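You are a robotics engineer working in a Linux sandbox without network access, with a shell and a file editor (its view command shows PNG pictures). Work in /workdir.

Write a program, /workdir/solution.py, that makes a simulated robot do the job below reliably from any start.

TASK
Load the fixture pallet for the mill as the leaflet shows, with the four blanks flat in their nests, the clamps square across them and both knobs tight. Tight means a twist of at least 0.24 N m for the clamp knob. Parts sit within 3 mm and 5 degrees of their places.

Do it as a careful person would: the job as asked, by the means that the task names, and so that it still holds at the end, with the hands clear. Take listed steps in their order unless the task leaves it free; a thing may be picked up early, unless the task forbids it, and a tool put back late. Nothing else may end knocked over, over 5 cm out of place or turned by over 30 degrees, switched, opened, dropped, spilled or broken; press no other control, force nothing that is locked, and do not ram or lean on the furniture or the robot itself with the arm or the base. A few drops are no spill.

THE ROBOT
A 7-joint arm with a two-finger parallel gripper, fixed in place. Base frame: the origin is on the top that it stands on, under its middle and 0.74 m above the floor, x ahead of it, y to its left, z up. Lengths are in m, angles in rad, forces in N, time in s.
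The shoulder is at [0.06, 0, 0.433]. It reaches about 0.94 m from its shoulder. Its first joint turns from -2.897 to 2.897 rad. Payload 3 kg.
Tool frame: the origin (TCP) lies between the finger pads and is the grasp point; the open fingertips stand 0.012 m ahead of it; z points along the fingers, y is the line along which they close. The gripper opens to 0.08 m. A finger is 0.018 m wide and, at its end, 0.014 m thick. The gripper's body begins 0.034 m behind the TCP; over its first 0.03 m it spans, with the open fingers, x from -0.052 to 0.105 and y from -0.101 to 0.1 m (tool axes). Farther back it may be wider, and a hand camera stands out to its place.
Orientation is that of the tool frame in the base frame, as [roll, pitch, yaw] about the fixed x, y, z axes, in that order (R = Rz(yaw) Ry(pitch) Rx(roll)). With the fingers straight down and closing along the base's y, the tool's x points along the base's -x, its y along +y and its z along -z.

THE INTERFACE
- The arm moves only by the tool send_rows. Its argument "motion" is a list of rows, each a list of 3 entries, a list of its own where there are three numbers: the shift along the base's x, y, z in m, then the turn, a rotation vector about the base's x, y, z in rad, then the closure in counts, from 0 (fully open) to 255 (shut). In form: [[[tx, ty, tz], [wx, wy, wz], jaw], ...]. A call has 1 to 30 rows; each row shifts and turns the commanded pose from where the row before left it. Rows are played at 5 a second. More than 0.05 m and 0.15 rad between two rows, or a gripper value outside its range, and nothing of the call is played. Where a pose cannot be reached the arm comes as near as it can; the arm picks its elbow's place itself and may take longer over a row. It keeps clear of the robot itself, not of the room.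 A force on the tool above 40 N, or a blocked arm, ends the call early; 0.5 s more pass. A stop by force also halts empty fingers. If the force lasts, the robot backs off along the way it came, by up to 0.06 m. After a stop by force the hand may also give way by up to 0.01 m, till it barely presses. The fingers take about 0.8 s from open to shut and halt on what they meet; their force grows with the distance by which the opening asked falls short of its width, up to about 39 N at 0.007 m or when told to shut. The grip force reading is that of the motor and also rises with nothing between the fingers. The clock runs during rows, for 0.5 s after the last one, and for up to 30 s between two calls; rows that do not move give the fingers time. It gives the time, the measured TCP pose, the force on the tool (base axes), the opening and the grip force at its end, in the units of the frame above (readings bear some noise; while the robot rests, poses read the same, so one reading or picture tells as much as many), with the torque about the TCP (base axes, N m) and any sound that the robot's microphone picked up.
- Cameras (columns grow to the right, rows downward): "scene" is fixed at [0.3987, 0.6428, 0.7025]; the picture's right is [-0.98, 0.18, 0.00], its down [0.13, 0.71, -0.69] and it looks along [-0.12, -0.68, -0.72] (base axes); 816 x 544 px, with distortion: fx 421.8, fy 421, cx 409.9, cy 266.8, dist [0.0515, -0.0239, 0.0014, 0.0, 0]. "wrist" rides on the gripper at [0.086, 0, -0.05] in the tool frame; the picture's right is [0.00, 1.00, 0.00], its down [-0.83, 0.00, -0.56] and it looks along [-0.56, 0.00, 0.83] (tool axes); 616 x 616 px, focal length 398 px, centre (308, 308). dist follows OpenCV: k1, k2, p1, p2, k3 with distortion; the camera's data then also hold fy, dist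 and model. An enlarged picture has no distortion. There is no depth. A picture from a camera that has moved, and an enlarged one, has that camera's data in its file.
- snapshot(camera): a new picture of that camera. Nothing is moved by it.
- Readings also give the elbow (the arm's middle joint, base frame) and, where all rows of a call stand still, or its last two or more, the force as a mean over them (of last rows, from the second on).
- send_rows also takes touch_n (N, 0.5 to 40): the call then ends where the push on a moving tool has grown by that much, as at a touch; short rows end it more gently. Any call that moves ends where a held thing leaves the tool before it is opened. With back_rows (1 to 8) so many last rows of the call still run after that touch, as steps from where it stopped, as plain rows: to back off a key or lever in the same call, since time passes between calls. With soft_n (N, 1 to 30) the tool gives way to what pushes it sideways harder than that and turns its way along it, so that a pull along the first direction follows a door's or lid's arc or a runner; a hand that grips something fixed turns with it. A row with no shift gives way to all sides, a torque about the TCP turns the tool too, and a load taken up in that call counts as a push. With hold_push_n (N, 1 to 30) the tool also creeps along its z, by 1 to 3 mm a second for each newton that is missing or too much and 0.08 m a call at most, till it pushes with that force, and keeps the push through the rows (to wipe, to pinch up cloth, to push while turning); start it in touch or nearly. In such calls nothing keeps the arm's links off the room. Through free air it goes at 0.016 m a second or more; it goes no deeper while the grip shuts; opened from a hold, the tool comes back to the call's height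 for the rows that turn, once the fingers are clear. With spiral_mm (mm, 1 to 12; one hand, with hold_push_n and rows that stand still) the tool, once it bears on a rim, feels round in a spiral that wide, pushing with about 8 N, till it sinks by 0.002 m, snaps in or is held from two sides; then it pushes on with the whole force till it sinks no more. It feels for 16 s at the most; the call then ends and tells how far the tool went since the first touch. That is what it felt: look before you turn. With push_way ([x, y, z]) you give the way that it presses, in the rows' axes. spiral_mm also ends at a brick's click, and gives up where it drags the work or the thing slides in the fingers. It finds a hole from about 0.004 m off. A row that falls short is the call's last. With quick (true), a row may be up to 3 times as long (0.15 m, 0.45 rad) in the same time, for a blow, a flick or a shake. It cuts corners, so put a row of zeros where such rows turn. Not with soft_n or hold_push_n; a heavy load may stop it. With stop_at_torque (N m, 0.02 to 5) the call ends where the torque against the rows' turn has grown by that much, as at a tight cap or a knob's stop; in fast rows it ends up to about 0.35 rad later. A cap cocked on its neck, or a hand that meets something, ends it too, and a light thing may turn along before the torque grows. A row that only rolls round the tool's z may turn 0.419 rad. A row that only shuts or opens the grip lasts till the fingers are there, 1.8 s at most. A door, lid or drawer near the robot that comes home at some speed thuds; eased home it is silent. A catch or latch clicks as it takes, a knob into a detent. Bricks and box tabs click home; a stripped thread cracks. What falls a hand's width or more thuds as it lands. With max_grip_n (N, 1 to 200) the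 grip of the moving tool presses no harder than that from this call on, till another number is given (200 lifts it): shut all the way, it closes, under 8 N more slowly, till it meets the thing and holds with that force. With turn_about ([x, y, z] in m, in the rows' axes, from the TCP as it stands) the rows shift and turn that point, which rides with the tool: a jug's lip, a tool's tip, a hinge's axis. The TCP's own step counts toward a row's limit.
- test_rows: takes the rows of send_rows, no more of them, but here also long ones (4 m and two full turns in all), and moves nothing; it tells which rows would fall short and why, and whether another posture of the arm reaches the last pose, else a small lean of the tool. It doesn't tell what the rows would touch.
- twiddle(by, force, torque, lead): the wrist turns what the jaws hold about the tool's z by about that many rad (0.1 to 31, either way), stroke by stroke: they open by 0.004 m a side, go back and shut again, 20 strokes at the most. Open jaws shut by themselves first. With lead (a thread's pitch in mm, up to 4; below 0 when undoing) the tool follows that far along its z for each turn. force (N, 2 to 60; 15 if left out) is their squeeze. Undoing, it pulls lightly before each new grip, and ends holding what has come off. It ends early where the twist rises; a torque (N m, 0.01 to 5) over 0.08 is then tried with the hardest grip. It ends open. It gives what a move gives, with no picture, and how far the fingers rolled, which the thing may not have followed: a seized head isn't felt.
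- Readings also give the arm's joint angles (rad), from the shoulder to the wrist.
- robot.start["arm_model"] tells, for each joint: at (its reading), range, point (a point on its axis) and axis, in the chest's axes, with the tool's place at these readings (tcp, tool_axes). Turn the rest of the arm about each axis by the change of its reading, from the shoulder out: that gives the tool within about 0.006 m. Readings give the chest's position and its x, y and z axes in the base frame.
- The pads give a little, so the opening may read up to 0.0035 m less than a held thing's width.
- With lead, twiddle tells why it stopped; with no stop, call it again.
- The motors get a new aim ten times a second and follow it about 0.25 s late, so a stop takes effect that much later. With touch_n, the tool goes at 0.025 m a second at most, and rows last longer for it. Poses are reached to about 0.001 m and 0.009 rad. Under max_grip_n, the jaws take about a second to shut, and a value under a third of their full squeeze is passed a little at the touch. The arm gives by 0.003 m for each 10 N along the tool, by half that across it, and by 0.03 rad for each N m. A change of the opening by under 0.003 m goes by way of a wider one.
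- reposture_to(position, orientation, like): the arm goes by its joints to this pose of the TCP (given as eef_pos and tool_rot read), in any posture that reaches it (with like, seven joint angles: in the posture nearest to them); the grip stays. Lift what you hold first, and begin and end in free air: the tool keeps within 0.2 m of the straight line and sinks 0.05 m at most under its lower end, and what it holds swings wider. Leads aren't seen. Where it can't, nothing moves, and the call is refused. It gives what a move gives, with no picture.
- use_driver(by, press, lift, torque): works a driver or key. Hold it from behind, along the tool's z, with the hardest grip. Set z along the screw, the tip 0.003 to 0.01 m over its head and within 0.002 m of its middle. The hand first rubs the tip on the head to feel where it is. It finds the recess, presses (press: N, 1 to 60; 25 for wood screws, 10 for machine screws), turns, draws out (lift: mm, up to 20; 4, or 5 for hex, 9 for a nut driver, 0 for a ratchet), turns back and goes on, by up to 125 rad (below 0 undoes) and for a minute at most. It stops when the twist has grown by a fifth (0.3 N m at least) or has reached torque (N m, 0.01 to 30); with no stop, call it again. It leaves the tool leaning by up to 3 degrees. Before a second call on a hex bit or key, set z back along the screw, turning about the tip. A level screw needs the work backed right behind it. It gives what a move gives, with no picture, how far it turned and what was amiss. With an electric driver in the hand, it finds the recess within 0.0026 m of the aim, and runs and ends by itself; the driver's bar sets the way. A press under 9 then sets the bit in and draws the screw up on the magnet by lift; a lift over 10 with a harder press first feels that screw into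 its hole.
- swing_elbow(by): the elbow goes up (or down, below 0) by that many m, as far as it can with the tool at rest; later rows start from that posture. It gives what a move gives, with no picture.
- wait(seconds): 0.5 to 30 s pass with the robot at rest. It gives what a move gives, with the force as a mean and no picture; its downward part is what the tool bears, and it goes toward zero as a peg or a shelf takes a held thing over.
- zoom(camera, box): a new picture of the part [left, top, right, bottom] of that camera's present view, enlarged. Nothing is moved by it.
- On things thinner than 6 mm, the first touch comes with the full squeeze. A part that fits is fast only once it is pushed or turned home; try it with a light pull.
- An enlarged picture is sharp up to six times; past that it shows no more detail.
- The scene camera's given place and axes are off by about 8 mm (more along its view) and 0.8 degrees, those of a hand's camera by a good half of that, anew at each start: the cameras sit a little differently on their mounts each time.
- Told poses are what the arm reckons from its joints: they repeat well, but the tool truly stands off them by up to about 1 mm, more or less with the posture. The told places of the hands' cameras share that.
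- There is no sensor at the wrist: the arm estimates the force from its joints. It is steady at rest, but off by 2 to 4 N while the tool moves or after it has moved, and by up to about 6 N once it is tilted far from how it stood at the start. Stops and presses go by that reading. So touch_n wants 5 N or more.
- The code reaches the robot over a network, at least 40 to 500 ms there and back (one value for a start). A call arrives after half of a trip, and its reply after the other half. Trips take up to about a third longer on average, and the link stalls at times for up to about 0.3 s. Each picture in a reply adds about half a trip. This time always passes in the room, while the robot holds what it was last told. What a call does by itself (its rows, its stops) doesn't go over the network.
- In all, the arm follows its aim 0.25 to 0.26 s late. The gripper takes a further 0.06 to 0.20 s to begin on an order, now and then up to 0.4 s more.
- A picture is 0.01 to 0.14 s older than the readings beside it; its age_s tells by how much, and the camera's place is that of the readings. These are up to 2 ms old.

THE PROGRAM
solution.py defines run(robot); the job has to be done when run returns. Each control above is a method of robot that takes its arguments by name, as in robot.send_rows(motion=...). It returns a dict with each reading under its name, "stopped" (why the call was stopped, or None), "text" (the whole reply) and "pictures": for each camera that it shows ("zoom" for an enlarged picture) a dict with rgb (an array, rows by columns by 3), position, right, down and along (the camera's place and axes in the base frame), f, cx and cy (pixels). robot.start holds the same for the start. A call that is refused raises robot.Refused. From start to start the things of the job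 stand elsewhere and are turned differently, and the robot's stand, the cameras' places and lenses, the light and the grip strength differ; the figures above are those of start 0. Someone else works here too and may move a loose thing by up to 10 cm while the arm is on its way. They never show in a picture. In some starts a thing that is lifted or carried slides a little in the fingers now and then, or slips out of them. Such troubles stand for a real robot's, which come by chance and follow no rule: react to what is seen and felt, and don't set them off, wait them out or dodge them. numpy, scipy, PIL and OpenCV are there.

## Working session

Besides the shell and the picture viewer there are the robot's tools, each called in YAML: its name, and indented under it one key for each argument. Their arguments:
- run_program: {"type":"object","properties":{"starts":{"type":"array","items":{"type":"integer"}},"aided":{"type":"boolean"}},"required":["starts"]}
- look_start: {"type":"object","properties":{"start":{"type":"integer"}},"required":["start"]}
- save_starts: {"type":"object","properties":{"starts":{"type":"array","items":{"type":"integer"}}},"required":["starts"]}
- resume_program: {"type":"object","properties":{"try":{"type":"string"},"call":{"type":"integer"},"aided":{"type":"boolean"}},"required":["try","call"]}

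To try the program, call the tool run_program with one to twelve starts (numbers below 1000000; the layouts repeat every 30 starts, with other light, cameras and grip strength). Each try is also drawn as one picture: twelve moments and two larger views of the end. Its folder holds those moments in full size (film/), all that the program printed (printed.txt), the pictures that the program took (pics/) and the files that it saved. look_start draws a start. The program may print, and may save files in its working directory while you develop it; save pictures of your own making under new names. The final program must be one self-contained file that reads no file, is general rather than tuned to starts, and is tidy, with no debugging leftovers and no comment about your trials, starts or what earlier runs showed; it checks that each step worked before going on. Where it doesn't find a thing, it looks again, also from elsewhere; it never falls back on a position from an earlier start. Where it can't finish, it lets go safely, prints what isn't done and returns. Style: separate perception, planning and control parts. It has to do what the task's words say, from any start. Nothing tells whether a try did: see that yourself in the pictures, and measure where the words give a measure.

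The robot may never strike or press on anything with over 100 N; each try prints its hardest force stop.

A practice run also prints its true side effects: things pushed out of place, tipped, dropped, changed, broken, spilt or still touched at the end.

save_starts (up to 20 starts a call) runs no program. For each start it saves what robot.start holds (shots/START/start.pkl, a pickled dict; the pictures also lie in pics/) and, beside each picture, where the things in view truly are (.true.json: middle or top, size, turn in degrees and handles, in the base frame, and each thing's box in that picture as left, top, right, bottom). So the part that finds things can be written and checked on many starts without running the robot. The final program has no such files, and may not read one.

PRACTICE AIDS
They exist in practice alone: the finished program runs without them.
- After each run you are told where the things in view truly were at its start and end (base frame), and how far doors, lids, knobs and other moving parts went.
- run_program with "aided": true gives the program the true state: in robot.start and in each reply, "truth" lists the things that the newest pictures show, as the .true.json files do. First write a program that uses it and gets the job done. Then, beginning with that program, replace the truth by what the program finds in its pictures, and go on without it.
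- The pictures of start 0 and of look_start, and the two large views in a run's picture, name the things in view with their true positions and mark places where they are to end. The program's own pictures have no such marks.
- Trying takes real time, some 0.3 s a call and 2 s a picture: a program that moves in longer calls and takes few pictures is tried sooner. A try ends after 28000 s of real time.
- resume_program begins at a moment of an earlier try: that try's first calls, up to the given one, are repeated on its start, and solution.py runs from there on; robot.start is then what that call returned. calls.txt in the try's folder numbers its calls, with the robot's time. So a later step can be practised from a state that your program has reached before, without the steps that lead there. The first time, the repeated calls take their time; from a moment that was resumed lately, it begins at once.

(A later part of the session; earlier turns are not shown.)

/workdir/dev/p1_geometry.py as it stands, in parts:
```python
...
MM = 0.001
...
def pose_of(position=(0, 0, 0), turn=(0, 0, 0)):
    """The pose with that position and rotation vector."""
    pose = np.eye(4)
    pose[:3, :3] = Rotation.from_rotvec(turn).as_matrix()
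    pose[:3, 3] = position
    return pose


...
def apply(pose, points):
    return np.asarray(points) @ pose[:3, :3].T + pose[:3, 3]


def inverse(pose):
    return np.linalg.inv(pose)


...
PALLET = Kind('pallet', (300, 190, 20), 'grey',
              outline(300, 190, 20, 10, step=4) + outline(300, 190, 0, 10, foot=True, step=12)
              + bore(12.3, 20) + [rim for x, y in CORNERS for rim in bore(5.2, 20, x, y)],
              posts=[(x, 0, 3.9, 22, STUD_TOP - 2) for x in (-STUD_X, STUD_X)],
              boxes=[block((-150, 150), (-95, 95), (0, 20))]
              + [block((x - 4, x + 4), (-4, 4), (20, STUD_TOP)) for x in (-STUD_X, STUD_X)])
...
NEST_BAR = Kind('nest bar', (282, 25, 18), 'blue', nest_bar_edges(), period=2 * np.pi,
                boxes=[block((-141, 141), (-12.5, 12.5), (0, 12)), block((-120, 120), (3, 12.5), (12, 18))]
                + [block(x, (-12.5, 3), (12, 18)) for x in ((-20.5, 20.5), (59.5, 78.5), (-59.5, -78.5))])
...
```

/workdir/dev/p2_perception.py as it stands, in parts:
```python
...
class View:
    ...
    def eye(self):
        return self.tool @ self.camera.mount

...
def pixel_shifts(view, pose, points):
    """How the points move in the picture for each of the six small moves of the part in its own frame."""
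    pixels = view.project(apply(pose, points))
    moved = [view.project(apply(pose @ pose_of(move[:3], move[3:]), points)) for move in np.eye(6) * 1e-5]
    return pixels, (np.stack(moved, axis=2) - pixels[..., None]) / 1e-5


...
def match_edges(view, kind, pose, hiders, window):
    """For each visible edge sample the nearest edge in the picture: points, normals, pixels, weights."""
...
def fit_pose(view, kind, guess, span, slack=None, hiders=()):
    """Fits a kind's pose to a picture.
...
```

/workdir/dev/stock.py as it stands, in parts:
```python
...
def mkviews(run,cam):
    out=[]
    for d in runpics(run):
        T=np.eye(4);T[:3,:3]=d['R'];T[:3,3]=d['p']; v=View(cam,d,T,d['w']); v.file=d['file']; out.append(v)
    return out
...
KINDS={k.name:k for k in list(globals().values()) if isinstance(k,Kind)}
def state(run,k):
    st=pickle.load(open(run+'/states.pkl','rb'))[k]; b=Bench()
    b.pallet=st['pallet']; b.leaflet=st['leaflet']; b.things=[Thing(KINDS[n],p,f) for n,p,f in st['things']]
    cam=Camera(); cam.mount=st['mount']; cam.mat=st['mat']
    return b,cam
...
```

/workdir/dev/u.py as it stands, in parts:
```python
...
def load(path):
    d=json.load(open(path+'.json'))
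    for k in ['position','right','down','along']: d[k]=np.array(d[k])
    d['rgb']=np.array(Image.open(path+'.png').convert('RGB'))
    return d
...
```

```bash
cd /workdir/dev; cat > leaf.py <<'E'
from stock import *
for run in sys.argv[1:]:
    b,cam=state(run,0); V=mkviews(run,cam)
    sift=cv2.SIFT_create(); P=[]
    K=[sift.detectAndCompute(cv2.resize(cv2.cvtColor(v.rgb,cv2.COLOR_RGB2GRAY),None,fx=2,fy=2),None) for v in V[:11]]
    def ray(v,p): d=np.r_[((np.array(p)+.5)/2-.5-v.centre)/v.focal,1]; d=v.eye[:3,:3]@d; return d/np.linalg.norm(d)
    for i in range(11):
        for j in range(i):
            for m,n in cv2.BFMatcher().knnMatch(K[i][1],K[j][1],k=2):
                if m.distance<0.7*n.distance:
                    a,c=ray(V[i],K[i][0][m.queryIdx].pt),ray(V[j],K[j][0][m.trainIdx].pt); o1,o2=V[i].eye[:3,3],V[j].eye[:3,3]
                    if a@c>0.985: continue
                    t=np.linalg.lstsq(np.c_[a,-c],o2-o1,rcond=None)[0]; p,q=o1+t[0]*a,o2+t[1]*c
                    if np.linalg.norm(p-q)<0.0015 and t.min()>0.15: P.append((p+q)/2)
    P=apply(inverse(b.pallet),np.array(P))*1000
    Q=P[(P[:,1]<-100)&(P[:,1]>-450)&(abs(P[:,0])<300)&(P[:,2]>3)]
    best=None; rng=np.random.default_rng(0)
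    for _ in range(3000):
        x=Q[rng.choice(len(Q),3,False)]; n=np.cross(x[1]-x[0],x[2]-x[0])
        if np.linalg.norm(n)<500: continue
        n/=np.linalg.norm(n); inl=abs((Q-x[0])@n)<2
        if best is None or inl.sum()>best.sum(): best=inl
    R=Q[best]; c=R.mean(0); n=np.linalg.svd(R-c)[2][2]; n*=np.sign(n[2])
    print(run,len(Q),best.sum(),'normal',n,'slope from level %.1f'%np.degrees(np.arccos(n[2])),'y at z=0,x=0: %.1f'%(c@n/n[1]),'ranges',R.min(0).round(),R.max(0).round())
    if b.leaflet:
        l=inverse(b.pallet)@b.leaflet[0][0]; h=b.leaflet[0][1]; e=apply(l,[(-h[0],-h[1],-h[2]),(h[0],-h[1],-h[2])])*1000; print('   box foot',e.round(1).tolist(),'at x=0 %.1f'%np.interp(0,e[::-1,0],e[::-1,1]))
E
python3 leaf.py ../runs/011_start?
```

```text
../runs/011_start0 251 231 normal [-0.0616  0.8664  0.4956] slope from level 60.3 y at z=0,x=0: -187.7 ranges [-174. -281.    6.] [ 199. -188.  157.]
   box foot [[257.1, -171.3, 1.5], [-179.3, -202.3, 1.5]] at x=0 -189.6
../runs/011_start1 401 367 normal [0.0174 0.8633 0.5043] slope from level 59.7 y at z=0,x=0: -115.9 ranges [-199. -233.    6.] [ 218. -117.  203.]
   box foot [[390.8, -125.1, 0.8], [-213.8, -114.2, 0.8]] at x=0 -118.1
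../runs/011_start2 240 195 normal [-0.0116  0.8664  0.4992] slope from level 60.0 y at z=0,x=0: -185.0 ranges [-178. -278.   11.] [ 197. -189.  160.]
   box foot [[216.6, -183.2, 1.2], [-221.3, -190.6, 1.2]] at x=0 -186.9
```

```bash
cd /workdir/dev; cat > sep.py <<'E'
from stock import *
import collections
def measures(v,kind,pose,hiders):
    pts,n,found,w=match_edges(v,kind,pose,hiders,1.5)
    if len(pts)<12: return None
    px,sh=pixel_shifts(v,pose,pts); miss=np.abs(((found-px)*n).sum(1))
    c=0.03*w/(1-w+1e-9)
    facing=np.einsum('ij,ijk->ik',n,sh/np.linalg.norm(sh,axis=1,keepdims=True).clip(1e-9))
    def mn(a): return min(a@facing[:,k]**2/(facing[:,k]@facing[:,k]+1) for k in (0,1))
    if not hasattr(v,'noise'): v.noise=np.median(np.sqrt(np.linalg.norm(v._slopes[1.0],axis=2)))
    return [mn(w*(miss<1)), mn((c/(c+0.012))*(miss<1)), mn((c>3*v.noise)*(miss<1.0)), mn((c>4.5*v.noise)*(miss<1.0)), mn((c>3*v.noise)*(miss<1.4)),v.noise*100]
R=collections.defaultdict(lambda:([],[])); rng=np.random.default_rng(0)
for run in sys.argv[1:]:
    b,cam=state(run,0); V=mkviews(run,cam); F=pickle.load(open(run+'/fits.pkl','rb'))
    for i,f in enumerate(F):
        kind=KINDS[f['kind']]; v=V[f['n']]
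        if kind is PALLET: continue
        if 'start0' in run and f['n'] in (29,37,38,41,43): continue
        m=measures(v,kind,f['pose'],f['hiders'])
        if kind is NEST_BAR and f['span'][0]==5:
            o=[g for g in F if g['n']==f['n'] and g is not f][0]
            if measures(v,kind,o['pose'],o['hiders'])[0]>m[0]: continue
        if m: R[kind.name][0].append(m+[int(run[-1]),f['n']])
        for k in range(2):
            d=np.array([rng.choice([-1,1])*rng.uniform(12,25),0,0]) if k else np.r_[Rot.from_rotvec([0,0,rng.uniform(0,7)]).apply([rng.uniform(20,45),0,0])]
            g=fit_pose(v,kind,f['pose']@pose_of(d*MM),f['span'],f['slack'],f['hiders'])
            m=measures(v,kind,g.pose,f['hiders'])
            if m: R[kind.name][1].append(m+[int(run[-1]),f['n']])
np.set_printoptions(precision=2)
for k,(p,n) in R.items():
    p,n=np.array(p),np.array(n); print(k,len(p),len(n)); print('  pos min',p.min(0)[:6],'p10',np.percentile(p,10,axis=0)[:5],'worst',p[np.argsort(p[:,2])[:4]][:,[6,7,2]].tolist()); print('  neg max',n.max(0)[:6],'p90',np.percentile(n,90,axis=0)[:5])
E
python3 sep.py ../runs/011_start? | sed 's/\(\.[0-9][0-9]\)[0-9]*/\1/g'
```

```text
dowel pin 56 102
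  pos min [0.26 0.32 0.38 0.31 0.4  0.35] p10 [0.31 0.41 0.51 0.46 0.59] worst [[2.0, 14.0, 0.37], [2.0, 24.0, 0.45], [0.0, 11.0, 0.45], [2.0, 26.0, 0.47]]
  neg max [0.31 0.38 0.45 0.43 0.53 0.84] p90 [0.24 0.29 0.29 0.27 0.35]
nest bar 26 52
  pos min [0.26 0.34 0.41 0.32 0.49 0.42] p10 [0.34 0.45 0.51 0.35 0.55] worst [[1.0, 39.0, 0.40], [1.0, 28.0, 0.40], [1.0, 46.0, 0.51], [1.0, 33.0, 0.51]]
  neg max [0.44 0.51 0.46 0.46 0.46 0.92] p90 [0.25 0.32 0.3  0.25 0.32]
setting post 6 12
  pos min [0.33 0.38 0.44 0.44 0.5  0.45] p10 [0.33 0.39 0.45 0.44 0.51] worst [[2.0, 46.0, 0.44], [2.0, 43.0, 0.45], [2.0, 49.0, 0.58], [2.0, 44.0, 0.66]]
  neg max [0.14 0.2  0.17 0.15 0.21 0.52] p90 [0.13 0.17 0.16 0.14 0.2 ]
blank 16 32
  pos min [0.35 0.44 0.54 0.54 0.61 0.41] p10 [0.44 0.52 0.57 0.55 0.73] worst [[2.0, 55.0, 0.53], [2.0, 53.0, 0.55], [2.0, 63.0, 0.58], [2.0, 64.0, 0.58]]
  neg max [0.43 0.49 0.54 0.54 0.61 0.59] p90 [0.31 0.38 0.46 0.46 0.48]
bridge clamp 10 20
  pos min [0.39 0.43 0.45 0.45 0.64 0.35] p10 [0.4  0.44 0.47 0.47 0.64] worst [[2.0, 67.0, 0.45], [2.0, 74.0, 0.47], [2.0, 72.0, 0.58], [2.0, 71.0, 0.73]]
  neg max [0.24 0.3  0.31 0.31 0.31 0.56] p90 [0.18 0.22 0.17 0.17 0.2 ]
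thrust collar 8 16
  pos min [0.53 0.59 0.64 0.62 0.72 0.37] p10 [0.54 0.6  0.65 0.64 0.73] worst [[2.0, 81.0, 0.63], [2.0, 77.0, 0.66], [2.0, 83.0, 0.68], [2.0, 84.0, 0.69]]
  neg max [0.16 0.19 0.24 0.2  0.34 0.57] p90 [0.13 0.16 0.17 0.15 0.22]
clamp knob 8 16
  pos min [0.39 0.45 0.51 0.51 0.63 0.32] p10 [0.42 0.48 0.52 0.52 0.66] worst [[2.0, 89.0, 0.50], [2.0, 88.0, 0.52], [2.0, 92.0, 0.54], [2.0, 85.0, 0.62]]
  neg max [0.19 0.2  0.2  0.2  0.32 0.62] p90 [0.11 0.16 0.18 0.13 0.24]
```

```bash
cd /workdir/dev; wc -l *.py *.sh; cat p1_geometry.py p2_perception.py
```

```text
   40 base0.py
   88 dbg.py
   54 fit0.py
   26 leaf.py
    9 mont.py
   22 ov.py
  229 p1_geometry.py
  341 p2_perception.py
  316 p3_planning.py
  264 p4_control.py
  195 p5_job.py
   16 rect.py
   31 sep.py
   31 stock.py
   11 t1.py
   26 t2.py
   16 t3.py
   11 tu.py
   29 u.py
    3 build.sh
    8 resume.sh
    3 sum.sh
 1769 total
"""Loads the fixture pallet as its leaflet shows.

Dowel pins, nest bars, setting post, blanks, clamps, collars and knobs go on in that order.
The file has five parts: geometry, perception, planning, control and the job itself.
Poses are 4 x 4 matrices in the base frame; a part's origin is the middle of its underside.
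"""
from collections import Counter
from dataclasses import dataclass, field, replace
from itertools import product

import cv2
import numpy as np
from scipy.optimize import least_squares
from scipy.spatial.transform import Rotation

# ======================================================================================
# Geometry: poses, and the shapes of the hand and the parts
# ======================================================================================

MM = 0.001
DEG = np.pi / 180
UP = np.array([0.0, 0.0, 1.0])


def pose_of(position=(0, 0, 0), turn=(0, 0, 0)):
    """The pose with that position and rotation vector."""
    pose = np.eye(4)
    pose[:3, :3] = Rotation.from_rotvec(turn).as_matrix()
    pose[:3, 3] = position
    return pose


def level_pose(x, y, z, yaw=0.0):
    return pose_of((x, y, z), (0, 0, yaw))


def shifted(pose, shift):
    """The pose moved along the base axes."""
    return pose_of(shift) @ pose


def apply(pose, points):
    return np.asarray(points) @ pose[:3, :3].T + pose[:3, 3]


def inverse(pose):
    return np.linalg.inv(pose)


def turn_between(start, end):
    """The rotation vector, in the base axes, that takes one orientation to the other."""
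    return Rotation.from_matrix(end[:3, :3] @ start[:3, :3].T).as_rotvec()


def yaw_of(pose):
    return np.arctan2(pose[1, 0], pose[0, 0])


def lean_of(pose):
    """The angle between a part's own z and the vertical."""
    return np.arccos(np.clip(pose[2, 2], -1, 1))


def wrap(angle, period=2 * np.pi):
    return (angle + period / 2) % period - period / 2


def apart(first, second):
    """The level distance between two poses."""
    return np.linalg.norm(first[:2, 3] - second[:2, 3])


def alike(pose, period):
    """The poses in which a part that is the same after each such turn (0 if round) looks as in this one."""
    return [pose @ level_pose(0, 0, 0, turn) for turn in np.arange(0, 2 * np.pi - 1e-6, period or 15 * DEG)]


def block(x, y, z):
    """A box, as pose and half sizes, from three ranges in mm."""
    low, high = np.sort(np.array([x, y, z], float), axis=1).T * MM
    return pose_of((low + high) / 2), (high - low) / 2


def placed(pose, boxes):
    return [(pose @ centre, half) for centre, half in boxes]


def box_distance(box, points):
    """How far the points are outside the box (below zero inside)."""
    centre, half = box
    excess = np.abs((points - centre[:3, 3]) @ centre[:3, :3]) - half
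    return np.linalg.norm(np.maximum(excess, 0), axis=1) + np.minimum(excess.max(axis=1), 0)


def box_hides(box, eye, points):
    """Which of the points lie behind the box, seen from the eye."""
    centre, half = box
    start = (eye - centre[:3, 3]) @ centre[:3, :3]
    rays = (points - eye) @ centre[:3, :3] + 1e-12
    first, second = (-half - start) / rays, (half - start) / rays
    enters, leaves = np.minimum(first, second).max(axis=1), np.maximum(first, second).min(axis=1)
    return (enters < leaves) & (leaves > 0) & ((1 - enters) * np.linalg.norm(rays, axis=1) > 1.5 * MM)


# An edge is an array of samples: point, tangent, and the normals of the two faces that meet there.

def line(start, end, side=UP, other=UP, step=3.0):
    start, end = np.array(start, float), np.array(end, float)
    length = np.linalg.norm(end - start)
    count = max(3, int(length / step))
    points = start + np.outer((np.arange(count) + 0.5) / count, end - start)
    rest = np.tile(np.r_[(end - start) / length, side, other], (count, 1))
    return np.c_[points * MM, rest]


def circle(radius, z, x=0.0, y=0.0, faces=(0, 1), count=32):
    """`faces` is the normal, as (outward, upward), of the face that must be seen for it to show."""
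    angle = (np.arange(count) + 0.5) * 2 * np.pi / count
    outward = np.c_[np.cos(angle), np.sin(angle), np.zeros(count)]
    normals = faces[0] * outward + faces[1] * UP
    return np.c_[(np.array([x, y, z]) + radius * outward) * MM, np.cross(UP, outward), normals, normals]


def outline(length, width, z, corner=0.0, foot=False, step=3.0):
    """A rectangle's edges; those of a foot show only below a side that faces the camera."""
    edges = []
    for sign in (-1, 1):
        x, y = length / 2, width / 2
        long_side, short_side = ((0, sign, 0), (sign, 0, 0)) if foot else (UP, UP)
        edges.append(line((corner - x, sign * y, z), (x - corner, sign * y, z), long_side, long_side, step))
        edges.append(line((sign * x, corner - y, z), (sign * x, y - corner, z), short_side, short_side,
                          min(step, 1.5)))
    return edges


def bore(radius, z, x=0.0, y=0.0, chamfer=1.0):
    """The two rims of a chamfered hole."""
    return [circle(radius + chamfer, z, x, y), circle(radius, z - chamfer, x, y, faces=(-1, 1))]


def round_body(radius, height, chamfer):
    return [circle(radius - chamfer, height), circle(radius, height - chamfer, faces=(1, 1)),
            circle(radius, chamfer, faces=(1, 0))]


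@dataclass(eq=False)
class Kind:
    """A kind of thing: its size in mm, and what the camera and the hand can meet of it."""
    name: str
    size: tuple
    colour: str
    edges: list
    posts: list = field(default_factory=list)    # upright cylinders: x, y, radius, from z, to z
    boxes: list = None
    period: float = np.pi                        # the turn after which it is alike; 0 if round

    def __post_init__(self):
        length, width, height = self.size
        self.edges = np.vstack(self.edges)
        self.length, self.width, self.height = np.array(self.size) * MM
        if self.boxes is None and self.period:
            self.boxes = [block((-length / 2, length / 2), (-width / 2, width / 2), (0, height))]
        elif self.boxes is None:
            centre, half = block((-width / 2, width / 2), (-width * 0.21, width * 0.21), (0, height))
            self.boxes = [(centre @ level_pose(0, 0, 0, k * np.pi / 4), half) for k in range(4)]


HOLE_X, HOLE_Y = 130.0, 72.5        # the pallet's corner holes, mm
STUD_X, STUD_TOP = 69.0, 76.0
NEST_X = (-98.0, -40.0, 40.0, 98.0)
CORNERS = [(x * HOLE_X, y * HOLE_Y) for y in (1, -1) for x in (1, -1)]
RACK_X = (-60.0, -20.0, 20.0, 60.0)
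LEAFLET_WIDTH, LEAFLET_LEAN = 0.42, 30 * DEG
RACK_FLOOR, TRAY_FLOOR = 5 * MM, 12 * MM


def nest_bar_edges():
    """The nests open toward -y."""
    edges = [line((-119, 12.5, 18), (119, 12.5, 18))] + outline(282, 25, 0, 3, foot=True, step=5)
    for sign in (-1, 1):
        edges += bore(5.2, 12, sign * HOLE_X, chamfer=0.8)
        edges.append(line((sign * 141, -10, 12), (sign * 141, 10, 12), step=1.5))
        edges += [line((sign * 123, y, 12), (sign * 138, y, 12)) for y in (-12.5, 12.5)]
    for x in NEST_X:
        edges.append(line((x - 20, 4.9, 18), (x + 20, 4.9, 18)))
        edges.append(line((x - 18, -12.5, 12), (x + 18, -12.5, 12)))
        edges += [line((x + side, -10, 18), (x + side, 4, 18), step=1.5) for side in (-21.1, 21.1)]
    return edges


PALLET = Kind('pallet', (300, 190, 20), 'grey',
              outline(300, 190, 20, 10, step=4) + outline(300, 190, 0, 10, foot=True, step=12)
              + bore(12.3, 20) + [rim for x, y in CORNERS for rim in bore(5.2, 20, x, y)],
              posts=[(x, 0, 3.9, 22, STUD_TOP - 2) for x in (-STUD_X, STUD_X)],
              boxes=[block((-150, 150), (-95, 95), (0, 20))]
              + [block((x - 4, x + 4), (-4, 4), (20, STUD_TOP)) for x in (-STUD_X, STUD_X)])
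RACK = Kind('pin rack', (152, 32, 14), 'dark',
            outline(152, 32, 14, 5) + outline(152, 32, 0, 5, foot=True))
PIN = Kind('dowel pin', (10, 10, 28), 'grey', round_body(5, 28, 1), [(0, 0, 5, 2, 26)], period=0)
NEST_BAR = Kind('nest bar', (282, 25, 18), 'blue', nest_bar_edges(), period=2 * np.pi,
                boxes=[block((-141, 141), (-12.5, 12.5), (0, 12)), block((-120, 120), (3, 12.5), (12, 18))]
                + [block(x, (-12.5, 3), (12, 18)) for x in ((-20.5, 20.5), (59.5, 78.5), (-59.5, -78.5))])
POST = Kind('setting post', (24, 24, 38), 'yellow', round_body(12, 38, 1), [(0, 0, 12, 2, 36)], period=0)
BLANK = Kind('blank', (150, 38, 12), 'grey', outline(150, 38, 12, 1) + outline(150, 38, 0, 1, foot=True))
CLAMP = Kind('bridge clamp', (80, 24, 14), 'red',
             outline(80, 24, 14, 4, step=2) + outline(80, 24, 0, 4, foot=True) + bore(4.3, 14))
COLLAR = Kind('thrust collar', (22, 22, 10), 'grey', round_body(11, 10, 0.7) + bore(4.3, 10),
              [(0, 0, 11, 1, 9)], period=0)
KNOB = Kind('clamp knob', (35, 35, 22), 'dark',
            [circle(17.4, 22, count=64), circle(17.7, 8, faces=(1, 0))] + bore(4.3, 22, chamfer=0.7),
            [(0, 0, 17.7, 9, 21)], period=0)

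# The hand, in the tool frame. The camera's mount is refined from pictures of the pallet.
FINGERTIP = 12 * MM
NOMINAL_MOUNT = pose_of((0.086, 0, -0.05), (0, -np.arctan2(0.562, 0.827), 0)) @ level_pose(0, 0, 0, np.pi / 2)
HAND_BODY = [block((-21, 21), (-101, 101), (-105, -34)), block((-52, -21), (-17, 17), (-90, -46)),
             block((70, 105), (-17, 17), (-90, -50)), block((-48, 48), (-48, 48), (-220, -105))]
PLATFORM = block((-250, 150), (-132, 218), (68, 100))
SHOULDER = np.array([0.06, 0.0, 0.433])


def finger_boxes(opening):
    gap = opening / MM / 2
    return [box for side in (-1, 1) for box in (
        block((-9, 9), (side * gap, side * (gap + 14)), (-8, 12)),
        block((-10, 10), (side * (gap + 5), side * (gap + 20)), (-16, -8)),
        block((-11, 11), (side * (gap + 5), side * (gap + 26)), (-36, -16)))]


# ======================================================================================
# Perception: colours give a first guess, the edges of a part's shape give its pose
# ======================================================================================

class Camera:
    """What is known of the wrist camera: its mount on the hand and how it renders the mat."""

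    def __init__(self):
        self.mount = NOMINAL_MOUNT
        self.mat = None

    def learn_mat(self, views):
        hues = np.vstack([view.hues[::4, ::4].reshape(-1, 3) for view in views])
        green = (hues[:, 0] > 0.07) & (np.abs(hues[:, 1]) < 0.35)
        self.mat = np.median(hues[green, :2], axis=0) if green.any() else np.array([0.15, 0.0])


class View:
    """One picture of the wrist camera, with the hand's pose at that time."""

    def __init__(self, camera, picture, tool, opening):
        self.camera, self.tool = camera, tool
        self.focal, self.centre = picture['f'], np.array([picture['cx'], picture['cy']]) - 0.5
        self.rgb = picture['rgb']
        self.extent = np.array(self.rgb.shape[1::-1])
        self.fingers = [(centre, half + 0.7 * MM) for centre, half in placed(tool, finger_boxes(opening))]
        self.tones = np.log(self.rgb.astype(np.float32) + 16)
        red, green, blue = cv2.split(cv2.GaussianBlur(self.tones, (0, 0), 0.8))
        self.hues = cv2.merge([green - (red + blue) / 2, red - blue, (red + green + blue) / 3])
        self._slopes, self._colours = {}, None

    @property
    def eye(self):
        return self.tool @ self.camera.mount

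    def project(self, points, eye=None):
        local = apply(inverse(self.eye if eye is None else eye), points)
        return self.centre + self.focal * local[:, :2] / np.maximum(local[:, 2:], 1e-3)

    def shows(self, points, hiders=(), border=4):
        pixels = self.project(points)
        shown = ((pixels > border) & (pixels < self.extent - 1 - border)).all(axis=1)
        for box in [*self.fingers, *hiders]:
            shown[shown] = ~box_hides(box, self.eye[:3, 3], points[shown])
        return shown

    def frames(self, kind, pose):
        """Whether all of a part at that pose is in the picture; of the pallet, most will do."""
        return self.shows(apply(pose, kind.edges[:, :3])).mean() > (0.7 if kind is PALLET else 0.95)

    def pixel_size(self, point):
        return np.linalg.norm(point - self.eye[:3, 3]) / self.focal

    def contrast(self, pixels, normals, blur):
        """How strongly the picture changes across (rather than along) edges through those pixels."""
        if blur not in self._slopes:
            smooth = cv2.GaussianBlur(self.tones, (0, 0), blur)
            dx, dy = (cv2.Sobel(smooth, cv2.CV_32F, *order, scale=blur / 8) for order in ((1, 0), (0, 1)))
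            self._slopes[blur] = cv2.merge([(dx * dx - dy * dy).mean(axis=2), (2 * dx * dy).mean(axis=2)])
        slopes = cv2.remap(self._slopes[blur], pixels.astype(np.float32), None, cv2.INTER_LINEAR)
        nx, ny = normals[:, :1], normals[:, 1:]
        return np.sqrt(np.maximum(slopes[..., 0] * (nx * nx - ny * ny) + slopes[..., 1] * 2 * nx * ny, 0))

    def colour_map(self, colour):
        """From 0 to 1 for each pixel: how well it has that colour, judged against the green mat."""
        def ramp(value, low, high):
            return np.clip((value - low) / (high - low), 0, 1).astype(np.float32)

        if self._colours is None:
            green, warm, light = cv2.split(self.hues)
            green, warm = green - self.camera.mat[0], warm - self.camera.mat[1]
            mat = ramp(green, -0.12, -0.07) * ramp(np.abs(warm), 0.3, 0.18)
            light = light - np.median(light[mat > 0.9] if (mat > 0.9).mean() > 0.02 else light)
            grey = ramp(green, -0.07, -0.12) * ramp(np.abs(warm - 0.03), 0.24, 0.14)
            self._colours = {'mat': mat, 'grey': grey,
                             'dark': grey * ramp(light, 0.05, -0.15),
                             'white': grey * ramp(light, 0.1, 0.25),
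                             'blue': ramp(warm, -0.25, -0.45),
                             'red': ramp(warm, 0.35, 0.55) * ramp(green, -0.28, -0.4),
                             'yellow': ramp(warm, 0.1, 0.22) * ramp(green, -0.3, -0.2)}
        return self._colours[colour]


def first_guesses(view, kind, floor, around, radius, most=8):
    """Level poses within the radius where the picture has the kind's colour in the kind's outline."""
    cell = np.clip(kind.width / 12, 1 * MM, 5 * MM)
    rim = np.clip(kind.width / 5, 4 * MM, 12 * MM)
    half = int((radius + kind.length / 2 + 2 * rim) / cell)
    x, y = np.meshgrid(*[np.arange(-half, half + 1) * cell] * 2)
    ground = np.c_[x.ravel() + around[0], y.ravel() + around[1], np.full(x.size, floor + kind.height)]
    pixels = view.project(ground).reshape(*x.shape, 2).astype(np.float32)
    shown = view.shows(ground, border=0).reshape(x.shape).astype(np.float32)
    match = cv2.remap(view.colour_map(kind.colour), pixels, None, cv2.INTER_LINEAR) * shown
    reach = int(np.hypot(kind.length, kind.width) / 2 / cell + rim / cell) + 2
    u, v = np.meshgrid(*[np.arange(-reach, reach + 1) * cell] * 2)
    step = np.clip(kind.width / kind.length / 4, 1 * DEG, 3 * DEG)
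    best, best_yaw = np.zeros(x.shape), np.zeros(x.shape)
    for yaw in np.arange(0, np.pi, step) if kind.period else [0.0]:
        along, across = u * np.cos(yaw) + v * np.sin(yaw), v * np.cos(yaw) - u * np.sin(yaw)
        outside = np.maximum(np.abs(along) - kind.length / 2, np.abs(across) - kind.width / 2)
        if not kind.period:
            outside = np.hypot(u, v) - kind.width / 2
        inner, outer = outside < 0, (outside > 0) & (outside < rim)
        kernel = (inner / inner.sum() - outer / outer.sum()).astype(np.float32)
        score = cv2.filter2D(match, -1, kernel, borderType=cv2.BORDER_CONSTANT)
        best_yaw[score > best] = yaw
        best = np.maximum(best, score)
    best[np.hypot(x, y) > radius] = 0
    guesses = []
    while len(guesses) < most and best.max() > 0.25:
        at = np.unravel_index(best.argmax(), best.shape)
        guess = level_pose(x[at] + around[0], y[at] + around[1], floor, best_yaw[at])
        guesses.append(guess)
        local = apply(inverse(guess), ground).reshape(*x.shape, 3)
        best[(np.abs(local[..., 0]) < 0.7 * kind.length) & (np.abs(local[..., 1]) < 0.8 * kind.width)] = 0
    return guesses


def visible_edges(view, kind, pose, hiders):
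    """The samples of the kind's edges that show: points in its own frame, and normals in the picture."""
    eye = apply(inverse(pose), view.eye[:3, 3])
    edges = [kind.edges]
    for x, y, radius, low, high in kind.posts:
        toward = eye[:2] / MM - (x, y)
        spread = np.arccos(min(1.0, radius / np.linalg.norm(toward)))
        for angle in np.arctan2(toward[1], toward[0]) + np.array([-spread, spread]):
            foot = (x + radius * np.cos(angle), y + radius * np.sin(angle))
            edges.append(line((*foot, low), (*foot, high), (*toward, 0), (*toward, 0), step=1.5))
    edges = np.vstack(edges)
    sight = eye - edges[:, :3]
    sight /= np.linalg.norm(sight, axis=1, keepdims=True)
    facing = np.maximum((sight * edges[:, 6:9]).sum(axis=1), (sight * edges[:, 9:]).sum(axis=1)) > 0.1
    edges = edges[facing & (np.abs((sight * edges[:, 3:6]).sum(axis=1)) < 0.97)]
    edges = edges[view.shows(apply(pose, edges[:, :3]), hiders)]
    points = edges[:, :3]
    along = view.project(apply(pose, points + 0.1 * MM * edges[:, 3:6])) - view.project(apply(pose, points))
    along /= np.linalg.norm(along, axis=1, keepdims=True) + 1e-12
    return points, along[:, ::-1] * (-1, 1)


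def pixel_shifts(view, pose, points):
    """How the points move in the picture for each of the six small moves of the part in its own frame."""
    pixels = view.project(apply(pose, points))
    moved = [view.project(apply(pose @ pose_of(move[:3], move[3:]), points)) for move in np.eye(6) * 1e-5]
    return pixels, (np.stack(moved, axis=2) - pixels[..., None]) / 1e-5


EDGE_CONTRAST = 0.012
SEEN = 0.3              # the least support at which a part counts as seen


def search(view, kind, pose, span, hiders, blur):
    """The pose within the span (six half widths) at which the kind's edges lie best on the picture's."""
    points, normals = visible_edges(view, kind, pose, hiders)
    if len(points) < 12:
        return pose
    pixels, shifts = pixel_shifts(view, pose, points)
    pace = np.sqrt((shifts ** 2).sum(axis=1).mean(axis=0))
    counts = np.where(span > 0, np.ceil(span * pace / blur), 0).astype(int)
    while np.prod(2 * counts + 1) > 8000:
        counts[counts.argmax()] -= 1
    moves = np.array(list(product(*[np.linspace(-s, s, 2 * n + 1) if n else [0] for s, n in zip(span, counts)])))
    tried = pixels[:, None] + np.einsum('ijk,mk->imj', shifts, moves)
    contrast = view.contrast(tried, normals, blur)
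    score = (contrast / (contrast + 2.5 * EDGE_CONTRAST)).mean(axis=0)
    score -= 0.01 * ((moves / np.maximum(span, 1e-9)) ** 2).sum(axis=1)
    move = moves[score.argmax()]
    return pose @ pose_of(move[:3], move[3:])


def match_edges(view, kind, pose, hiders, window):
    """For each visible edge sample the nearest edge in the picture: points, normals, pixels, weights."""
    points, normals = visible_edges(view, kind, pose, hiders)
    if len(points) == 0:
        return points, normals, normals, np.zeros(0)
    pixels = view.project(apply(pose, points))
    offsets = np.arange(-window - 0.5, window + 0.6, 0.5)
    profile = view.contrast(pixels[:, None] + offsets[:, None] * normals[:, None], normals, 1.0)
    before, here, after = profile[:, :-2], profile[:, 1:-1], profile[:, 2:]
    ridge = np.where((here >= before) & (here > after), here / (here + 2.5 * EDGE_CONTRAST), 0)
    at = np.arange(len(points)), (ridge * np.exp(-(offsets[1:-1] / window) ** 2)).argmax(axis=1)
    bend = np.minimum(before[at] - 2 * here[at] + after[at], -1e-9)
    offset = offsets[1:-1][at[1]] + 0.25 * np.clip((before[at] - after[at]) / bend, -1, 1)
    weights = np.where(here[at] > 0.5 * EDGE_CONTRAST, ridge[at], 0)
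    return points, normals, pixels + offset[:, None] * normals, weights


@dataclass
class Fit:
    pose: np.ndarray
    support: float      # from 0 to 1: how well the picture bears out the edges, lengthwise and across
    samples: int


def fit_pose(view, kind, guess, span, slack=None, hiders=()):
    """Fits a kind's pose to a picture.

    `span` is searched by steps; `slack` is how far the polishing may then stray from the guess.
    Both give six figures for the part's own x, y, z (mm) and the turns about them (degrees).
    """
    units = np.array([MM] * 3 + [DEG] * 3)
    slack = np.array(span if slack is None else slack) * units
    span = np.array(span) * units
    pixel = view.pixel_size(guess[:3, 3])
    pose = guess
    if span[:3].max() > 8 * pixel:
        pose = search(view, kind, pose, span, hiders, 2.0)
        span = np.minimum(span, np.r_[[4 * pixel] * 3, [8 * pixel / kind.length] * 3])
    pose = search(view, kind, pose, span, hiders, 1.0)
    stiffness = np.diag(1 / np.maximum(slack, 1e-7) ** 2)
    for window in (2.5, 2.0, 1.5, 1.5):
        points, normals, found, weights = match_edges(view, kind, pose, hiders, window)
        if len(points) < 12:
            return Fit(guess, 0.0, len(points))
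        pixels, shifts = pixel_shifts(view, pose, points)
        rows, misses = np.einsum('ij,ijk->ik', normals, shifts), ((found - pixels) * normals).sum(axis=1)
        strayed = inverse(guess) @ pose
        strayed = np.r_[strayed[:3, 3], turn_between(np.eye(4), strayed)]
        move = np.zeros(6)
        for _ in range(4):
            trust = weights / (1 + ((misses - rows @ move) / 0.6) ** 2)
            move = np.linalg.solve(rows.T @ (rows * trust[:, None]) + stiffness,
                                   rows.T @ (trust * misses) - stiffness @ strayed)
        pose = pose @ pose_of(move[:3], move[3:])
    agree = weights * (np.abs(misses - rows @ move) < 1.0)
    facing = np.einsum('ij,ijk->ik', normals, shifts / np.linalg.norm(shifts, axis=1, keepdims=True).clip(1e-9))
    support = min(agree @ facing[:, axis] ** 2 / (facing[:, axis] @ facing[:, axis] + 1) for axis in (0, 1))
    return Fit(pose, support, len(points))


def share_at(view, colour, points, hiders=()):
    """How well the points that show have the colour, on average."""
    points = points[view.shows(points, hiders)]
    if len(points) < 10:
        return 0.0
    columns, rows = np.rint(view.project(points)).astype(int).T
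    return view.colour_map(colour)[rows, columns].mean()


def top_share(view, kind, pose, hiders=()):
    """How much of the top of a part at that pose has the part's colour."""
    grid = np.array(list(product(np.linspace(-0.42, 0.42, 15), np.linspace(-0.42, 0.42, 9))))
    if not kind.period:
        grid = grid[(np.hypot(*grid.T) < 0.4) & (np.hypot(*grid.T) > 0.2)]
    return share_at(view, kind.colour, apply(pose, np.c_[grid * (kind.length, kind.width),
                                                         np.full(len(grid), kind.height)]), hiders)


def ground_share(view, kind, pose, colour):
    """How much of the ground just round a part at that pose has the colour."""
    length, width = kind.size[0] + 14, kind.size[1] + 14
    ring = np.vstack(outline(length, width, 0)) if kind.period else circle(width / 2, 0)
    return share_at(view, colour, apply(pose, ring[:, :3]), placed(pose, kind.boxes))


def fit_level(view, kind, guess, reach, hiders=()):
    """Fits a part that stands level at a known height, up to `reach` mm from the guess."""
    turn = min(8.0, 2 * reach * MM / kind.length / DEG) if kind.period else 0
    flips = (0, np.pi) if kind.period > np.pi else (0,)
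    fits = [fit_pose(view, kind, guess @ level_pose(0, 0, 0, flip), (reach, reach, 0, 0, 0, turn), hiders=hiders)
            for flip in flips]
    return max(fits, key=lambda fit: fit.support)


def find_parts(view, kind, floor, around, radius, ground='mat'):
    """The fits of all parts of a kind that stand on that ground within the radius, judged by colour too."""
    fits = [fit_level(view, kind, guess, 10) for guess in first_guesses(view, kind, floor, around, radius)]
    fits = [replace(fit, support=fit.support * top_share(view, kind, fit.pose) * ground_share(view, kind, fit.pose, ground))
            for fit in fits if view.frames(kind, fit.pose)]
    return [fit for fit in fits if fit.support > SEEN]


def find_pins(view, rack):
    """The poses of the pins in the rack: their tops are bright where an empty hole or the rack is dark."""
    pins = [rack @ pose_of((x * MM, 0, RACK_FLOOR)) for x in RACK_X]
    top = circle(2, PIN.size[2])[:, :3]
    return [pin for pin in pins if share_at(view, 'dark', apply(pin, top)) < 0.5]


def bare_mat(view, level):
    """Points of the bench that the picture shows, and how far the bare mat extends round each."""
    cell = 5 * MM
    x, y = np.meshgrid(*[np.arange(-0.4, 0.4, cell)] * 2)
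    points = np.c_[x.ravel() + view.eye[0, 3], y.ravel() + view.eye[1, 3], np.full(x.size, level)]
    pixels = view.project(points).reshape(*x.shape, 2).astype(np.float32)
    bare = view.shows(points).reshape(x.shape) & (cv2.remap(view.colour_map('mat'), pixels, None, cv2.INTER_LINEAR) > 0.5)
    return points, cv2.distanceTransform(bare.astype(np.uint8), cv2.DIST_L2, 5).ravel() * cell


def calibrate(camera, views, pallet):
    """Finds the camera's true mount and the pallet's pose together. Returns the pose and the misfit in pixels."""
    prior = np.array([6 * MM] * 3 + [0.6 * DEG] * 3 + [0.1, 0.1, 3 * MM, 0.05 * DEG, 0.05 * DEG, 1.0])
    start = pallet
    change = np.zeros(12)

    def misses(trial):
        mount, pose = NOMINAL_MOUNT @ pose_of(trial[:3], trial[3:6]), start @ pose_of(trial[6:9], trial[9:])
        return np.concatenate([((view.project(apply(pose, points), view.tool @ mount) - found) * normals).sum(axis=1)
                               * np.sqrt(weights) for view, (points, normals, found, weights) in zip(views, matches)])

    for span in ((12, 12, 0, 0, 0, 1.5), (2, 2, 0, 0, 0, 0.3)):
        matches = [match_edges(view, PALLET, fit_pose(view, PALLET, pallet, span, (12, 12, 10, 1, 1, 2)).pose, (), 1.5)
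                   for view in views]
        change = least_squares(lambda trial: np.r_[misses(trial), trial / prior], change, x_scale=prior,
                               loss='soft_l1', f_scale=0.5).x
        camera.mount = NOMINAL_MOUNT @ pose_of(change[:3], change[3:6])
        pallet = start @ pose_of(change[6:9], change[9:])
    return level_pose(*pallet[:3, 3], yaw_of(pallet)), np.sqrt(np.mean(misses(change) ** 2))


def find_leaflet(views, pallet):
    """The standing leaflet as a box: its foot is a straight white edge on the mat near the pallet."""
    bearings, ranges = np.arange(0, 360, 1.0) * DEG, np.arange(0.1, 0.38, 2 * MM)
    ground = np.stack([np.outer(np.cos(bearings), ranges), np.outer(np.sin(bearings), ranges),
                       np.zeros((len(bearings), len(ranges)))], axis=2) + pallet[:3, 3]
    foot = []
    for view in views:
        pixels = view.project(ground.reshape(-1, 3)).reshape(len(bearings), -1, 2).astype(np.float32)
        shown = view.shows(ground.reshape(-1, 3)).reshape(len(bearings), -1)
        mat, white = (shown & (cv2.remap(view.colour_map(colour), pixels, None, cv2.INTER_LINEAR) > 0.5)
                      for colour in ('mat', 'white'))
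        step = mat[:, :-14] & mat[:, 4:-10] & white[:, 9:-5] & white[:, 11:-3] & white[:, 14:]
        foot += [ground[row, step[row].argmax() + 8, :2] for row in np.flatnonzero(step.any(axis=1))]
    foot = np.array(foot).reshape(-1, 2)
    best, yaw = foot[:0], 0.0
    for angle in np.arange(0, 360, 1.0) * DEG:
        depth = (foot - pallet[:2, 3]) @ (-np.sin(angle), np.cos(angle))
        for level in np.arange(0.1, 0.32, 3 * MM):
            near = np.abs(depth - level) < 4 * MM
            if near.sum() > len(best):
                best, yaw = foot[near], angle
    if len(best) < 25:
        return []
    frame = level_pose(*best.mean(axis=0), 0, yaw)
    along = np.sort((best - frame[:2, 3]) @ frame[:2, 0])
    along = max(np.split(along, np.flatnonzero(np.diff(along) > 0.03) + 1), key=len)
    unseen = max(0.0, LEAFLET_WIDTH - np.ptp(along)) + 3 * MM
    sheet = block(((along.min() - unseen) / MM, (along.max() + unseen) / MM), (-3, 150), (0, 305))
    return placed(frame @ pose_of(turn=(-LEAFLET_LEAN, 0, 0)), [sheet])
```

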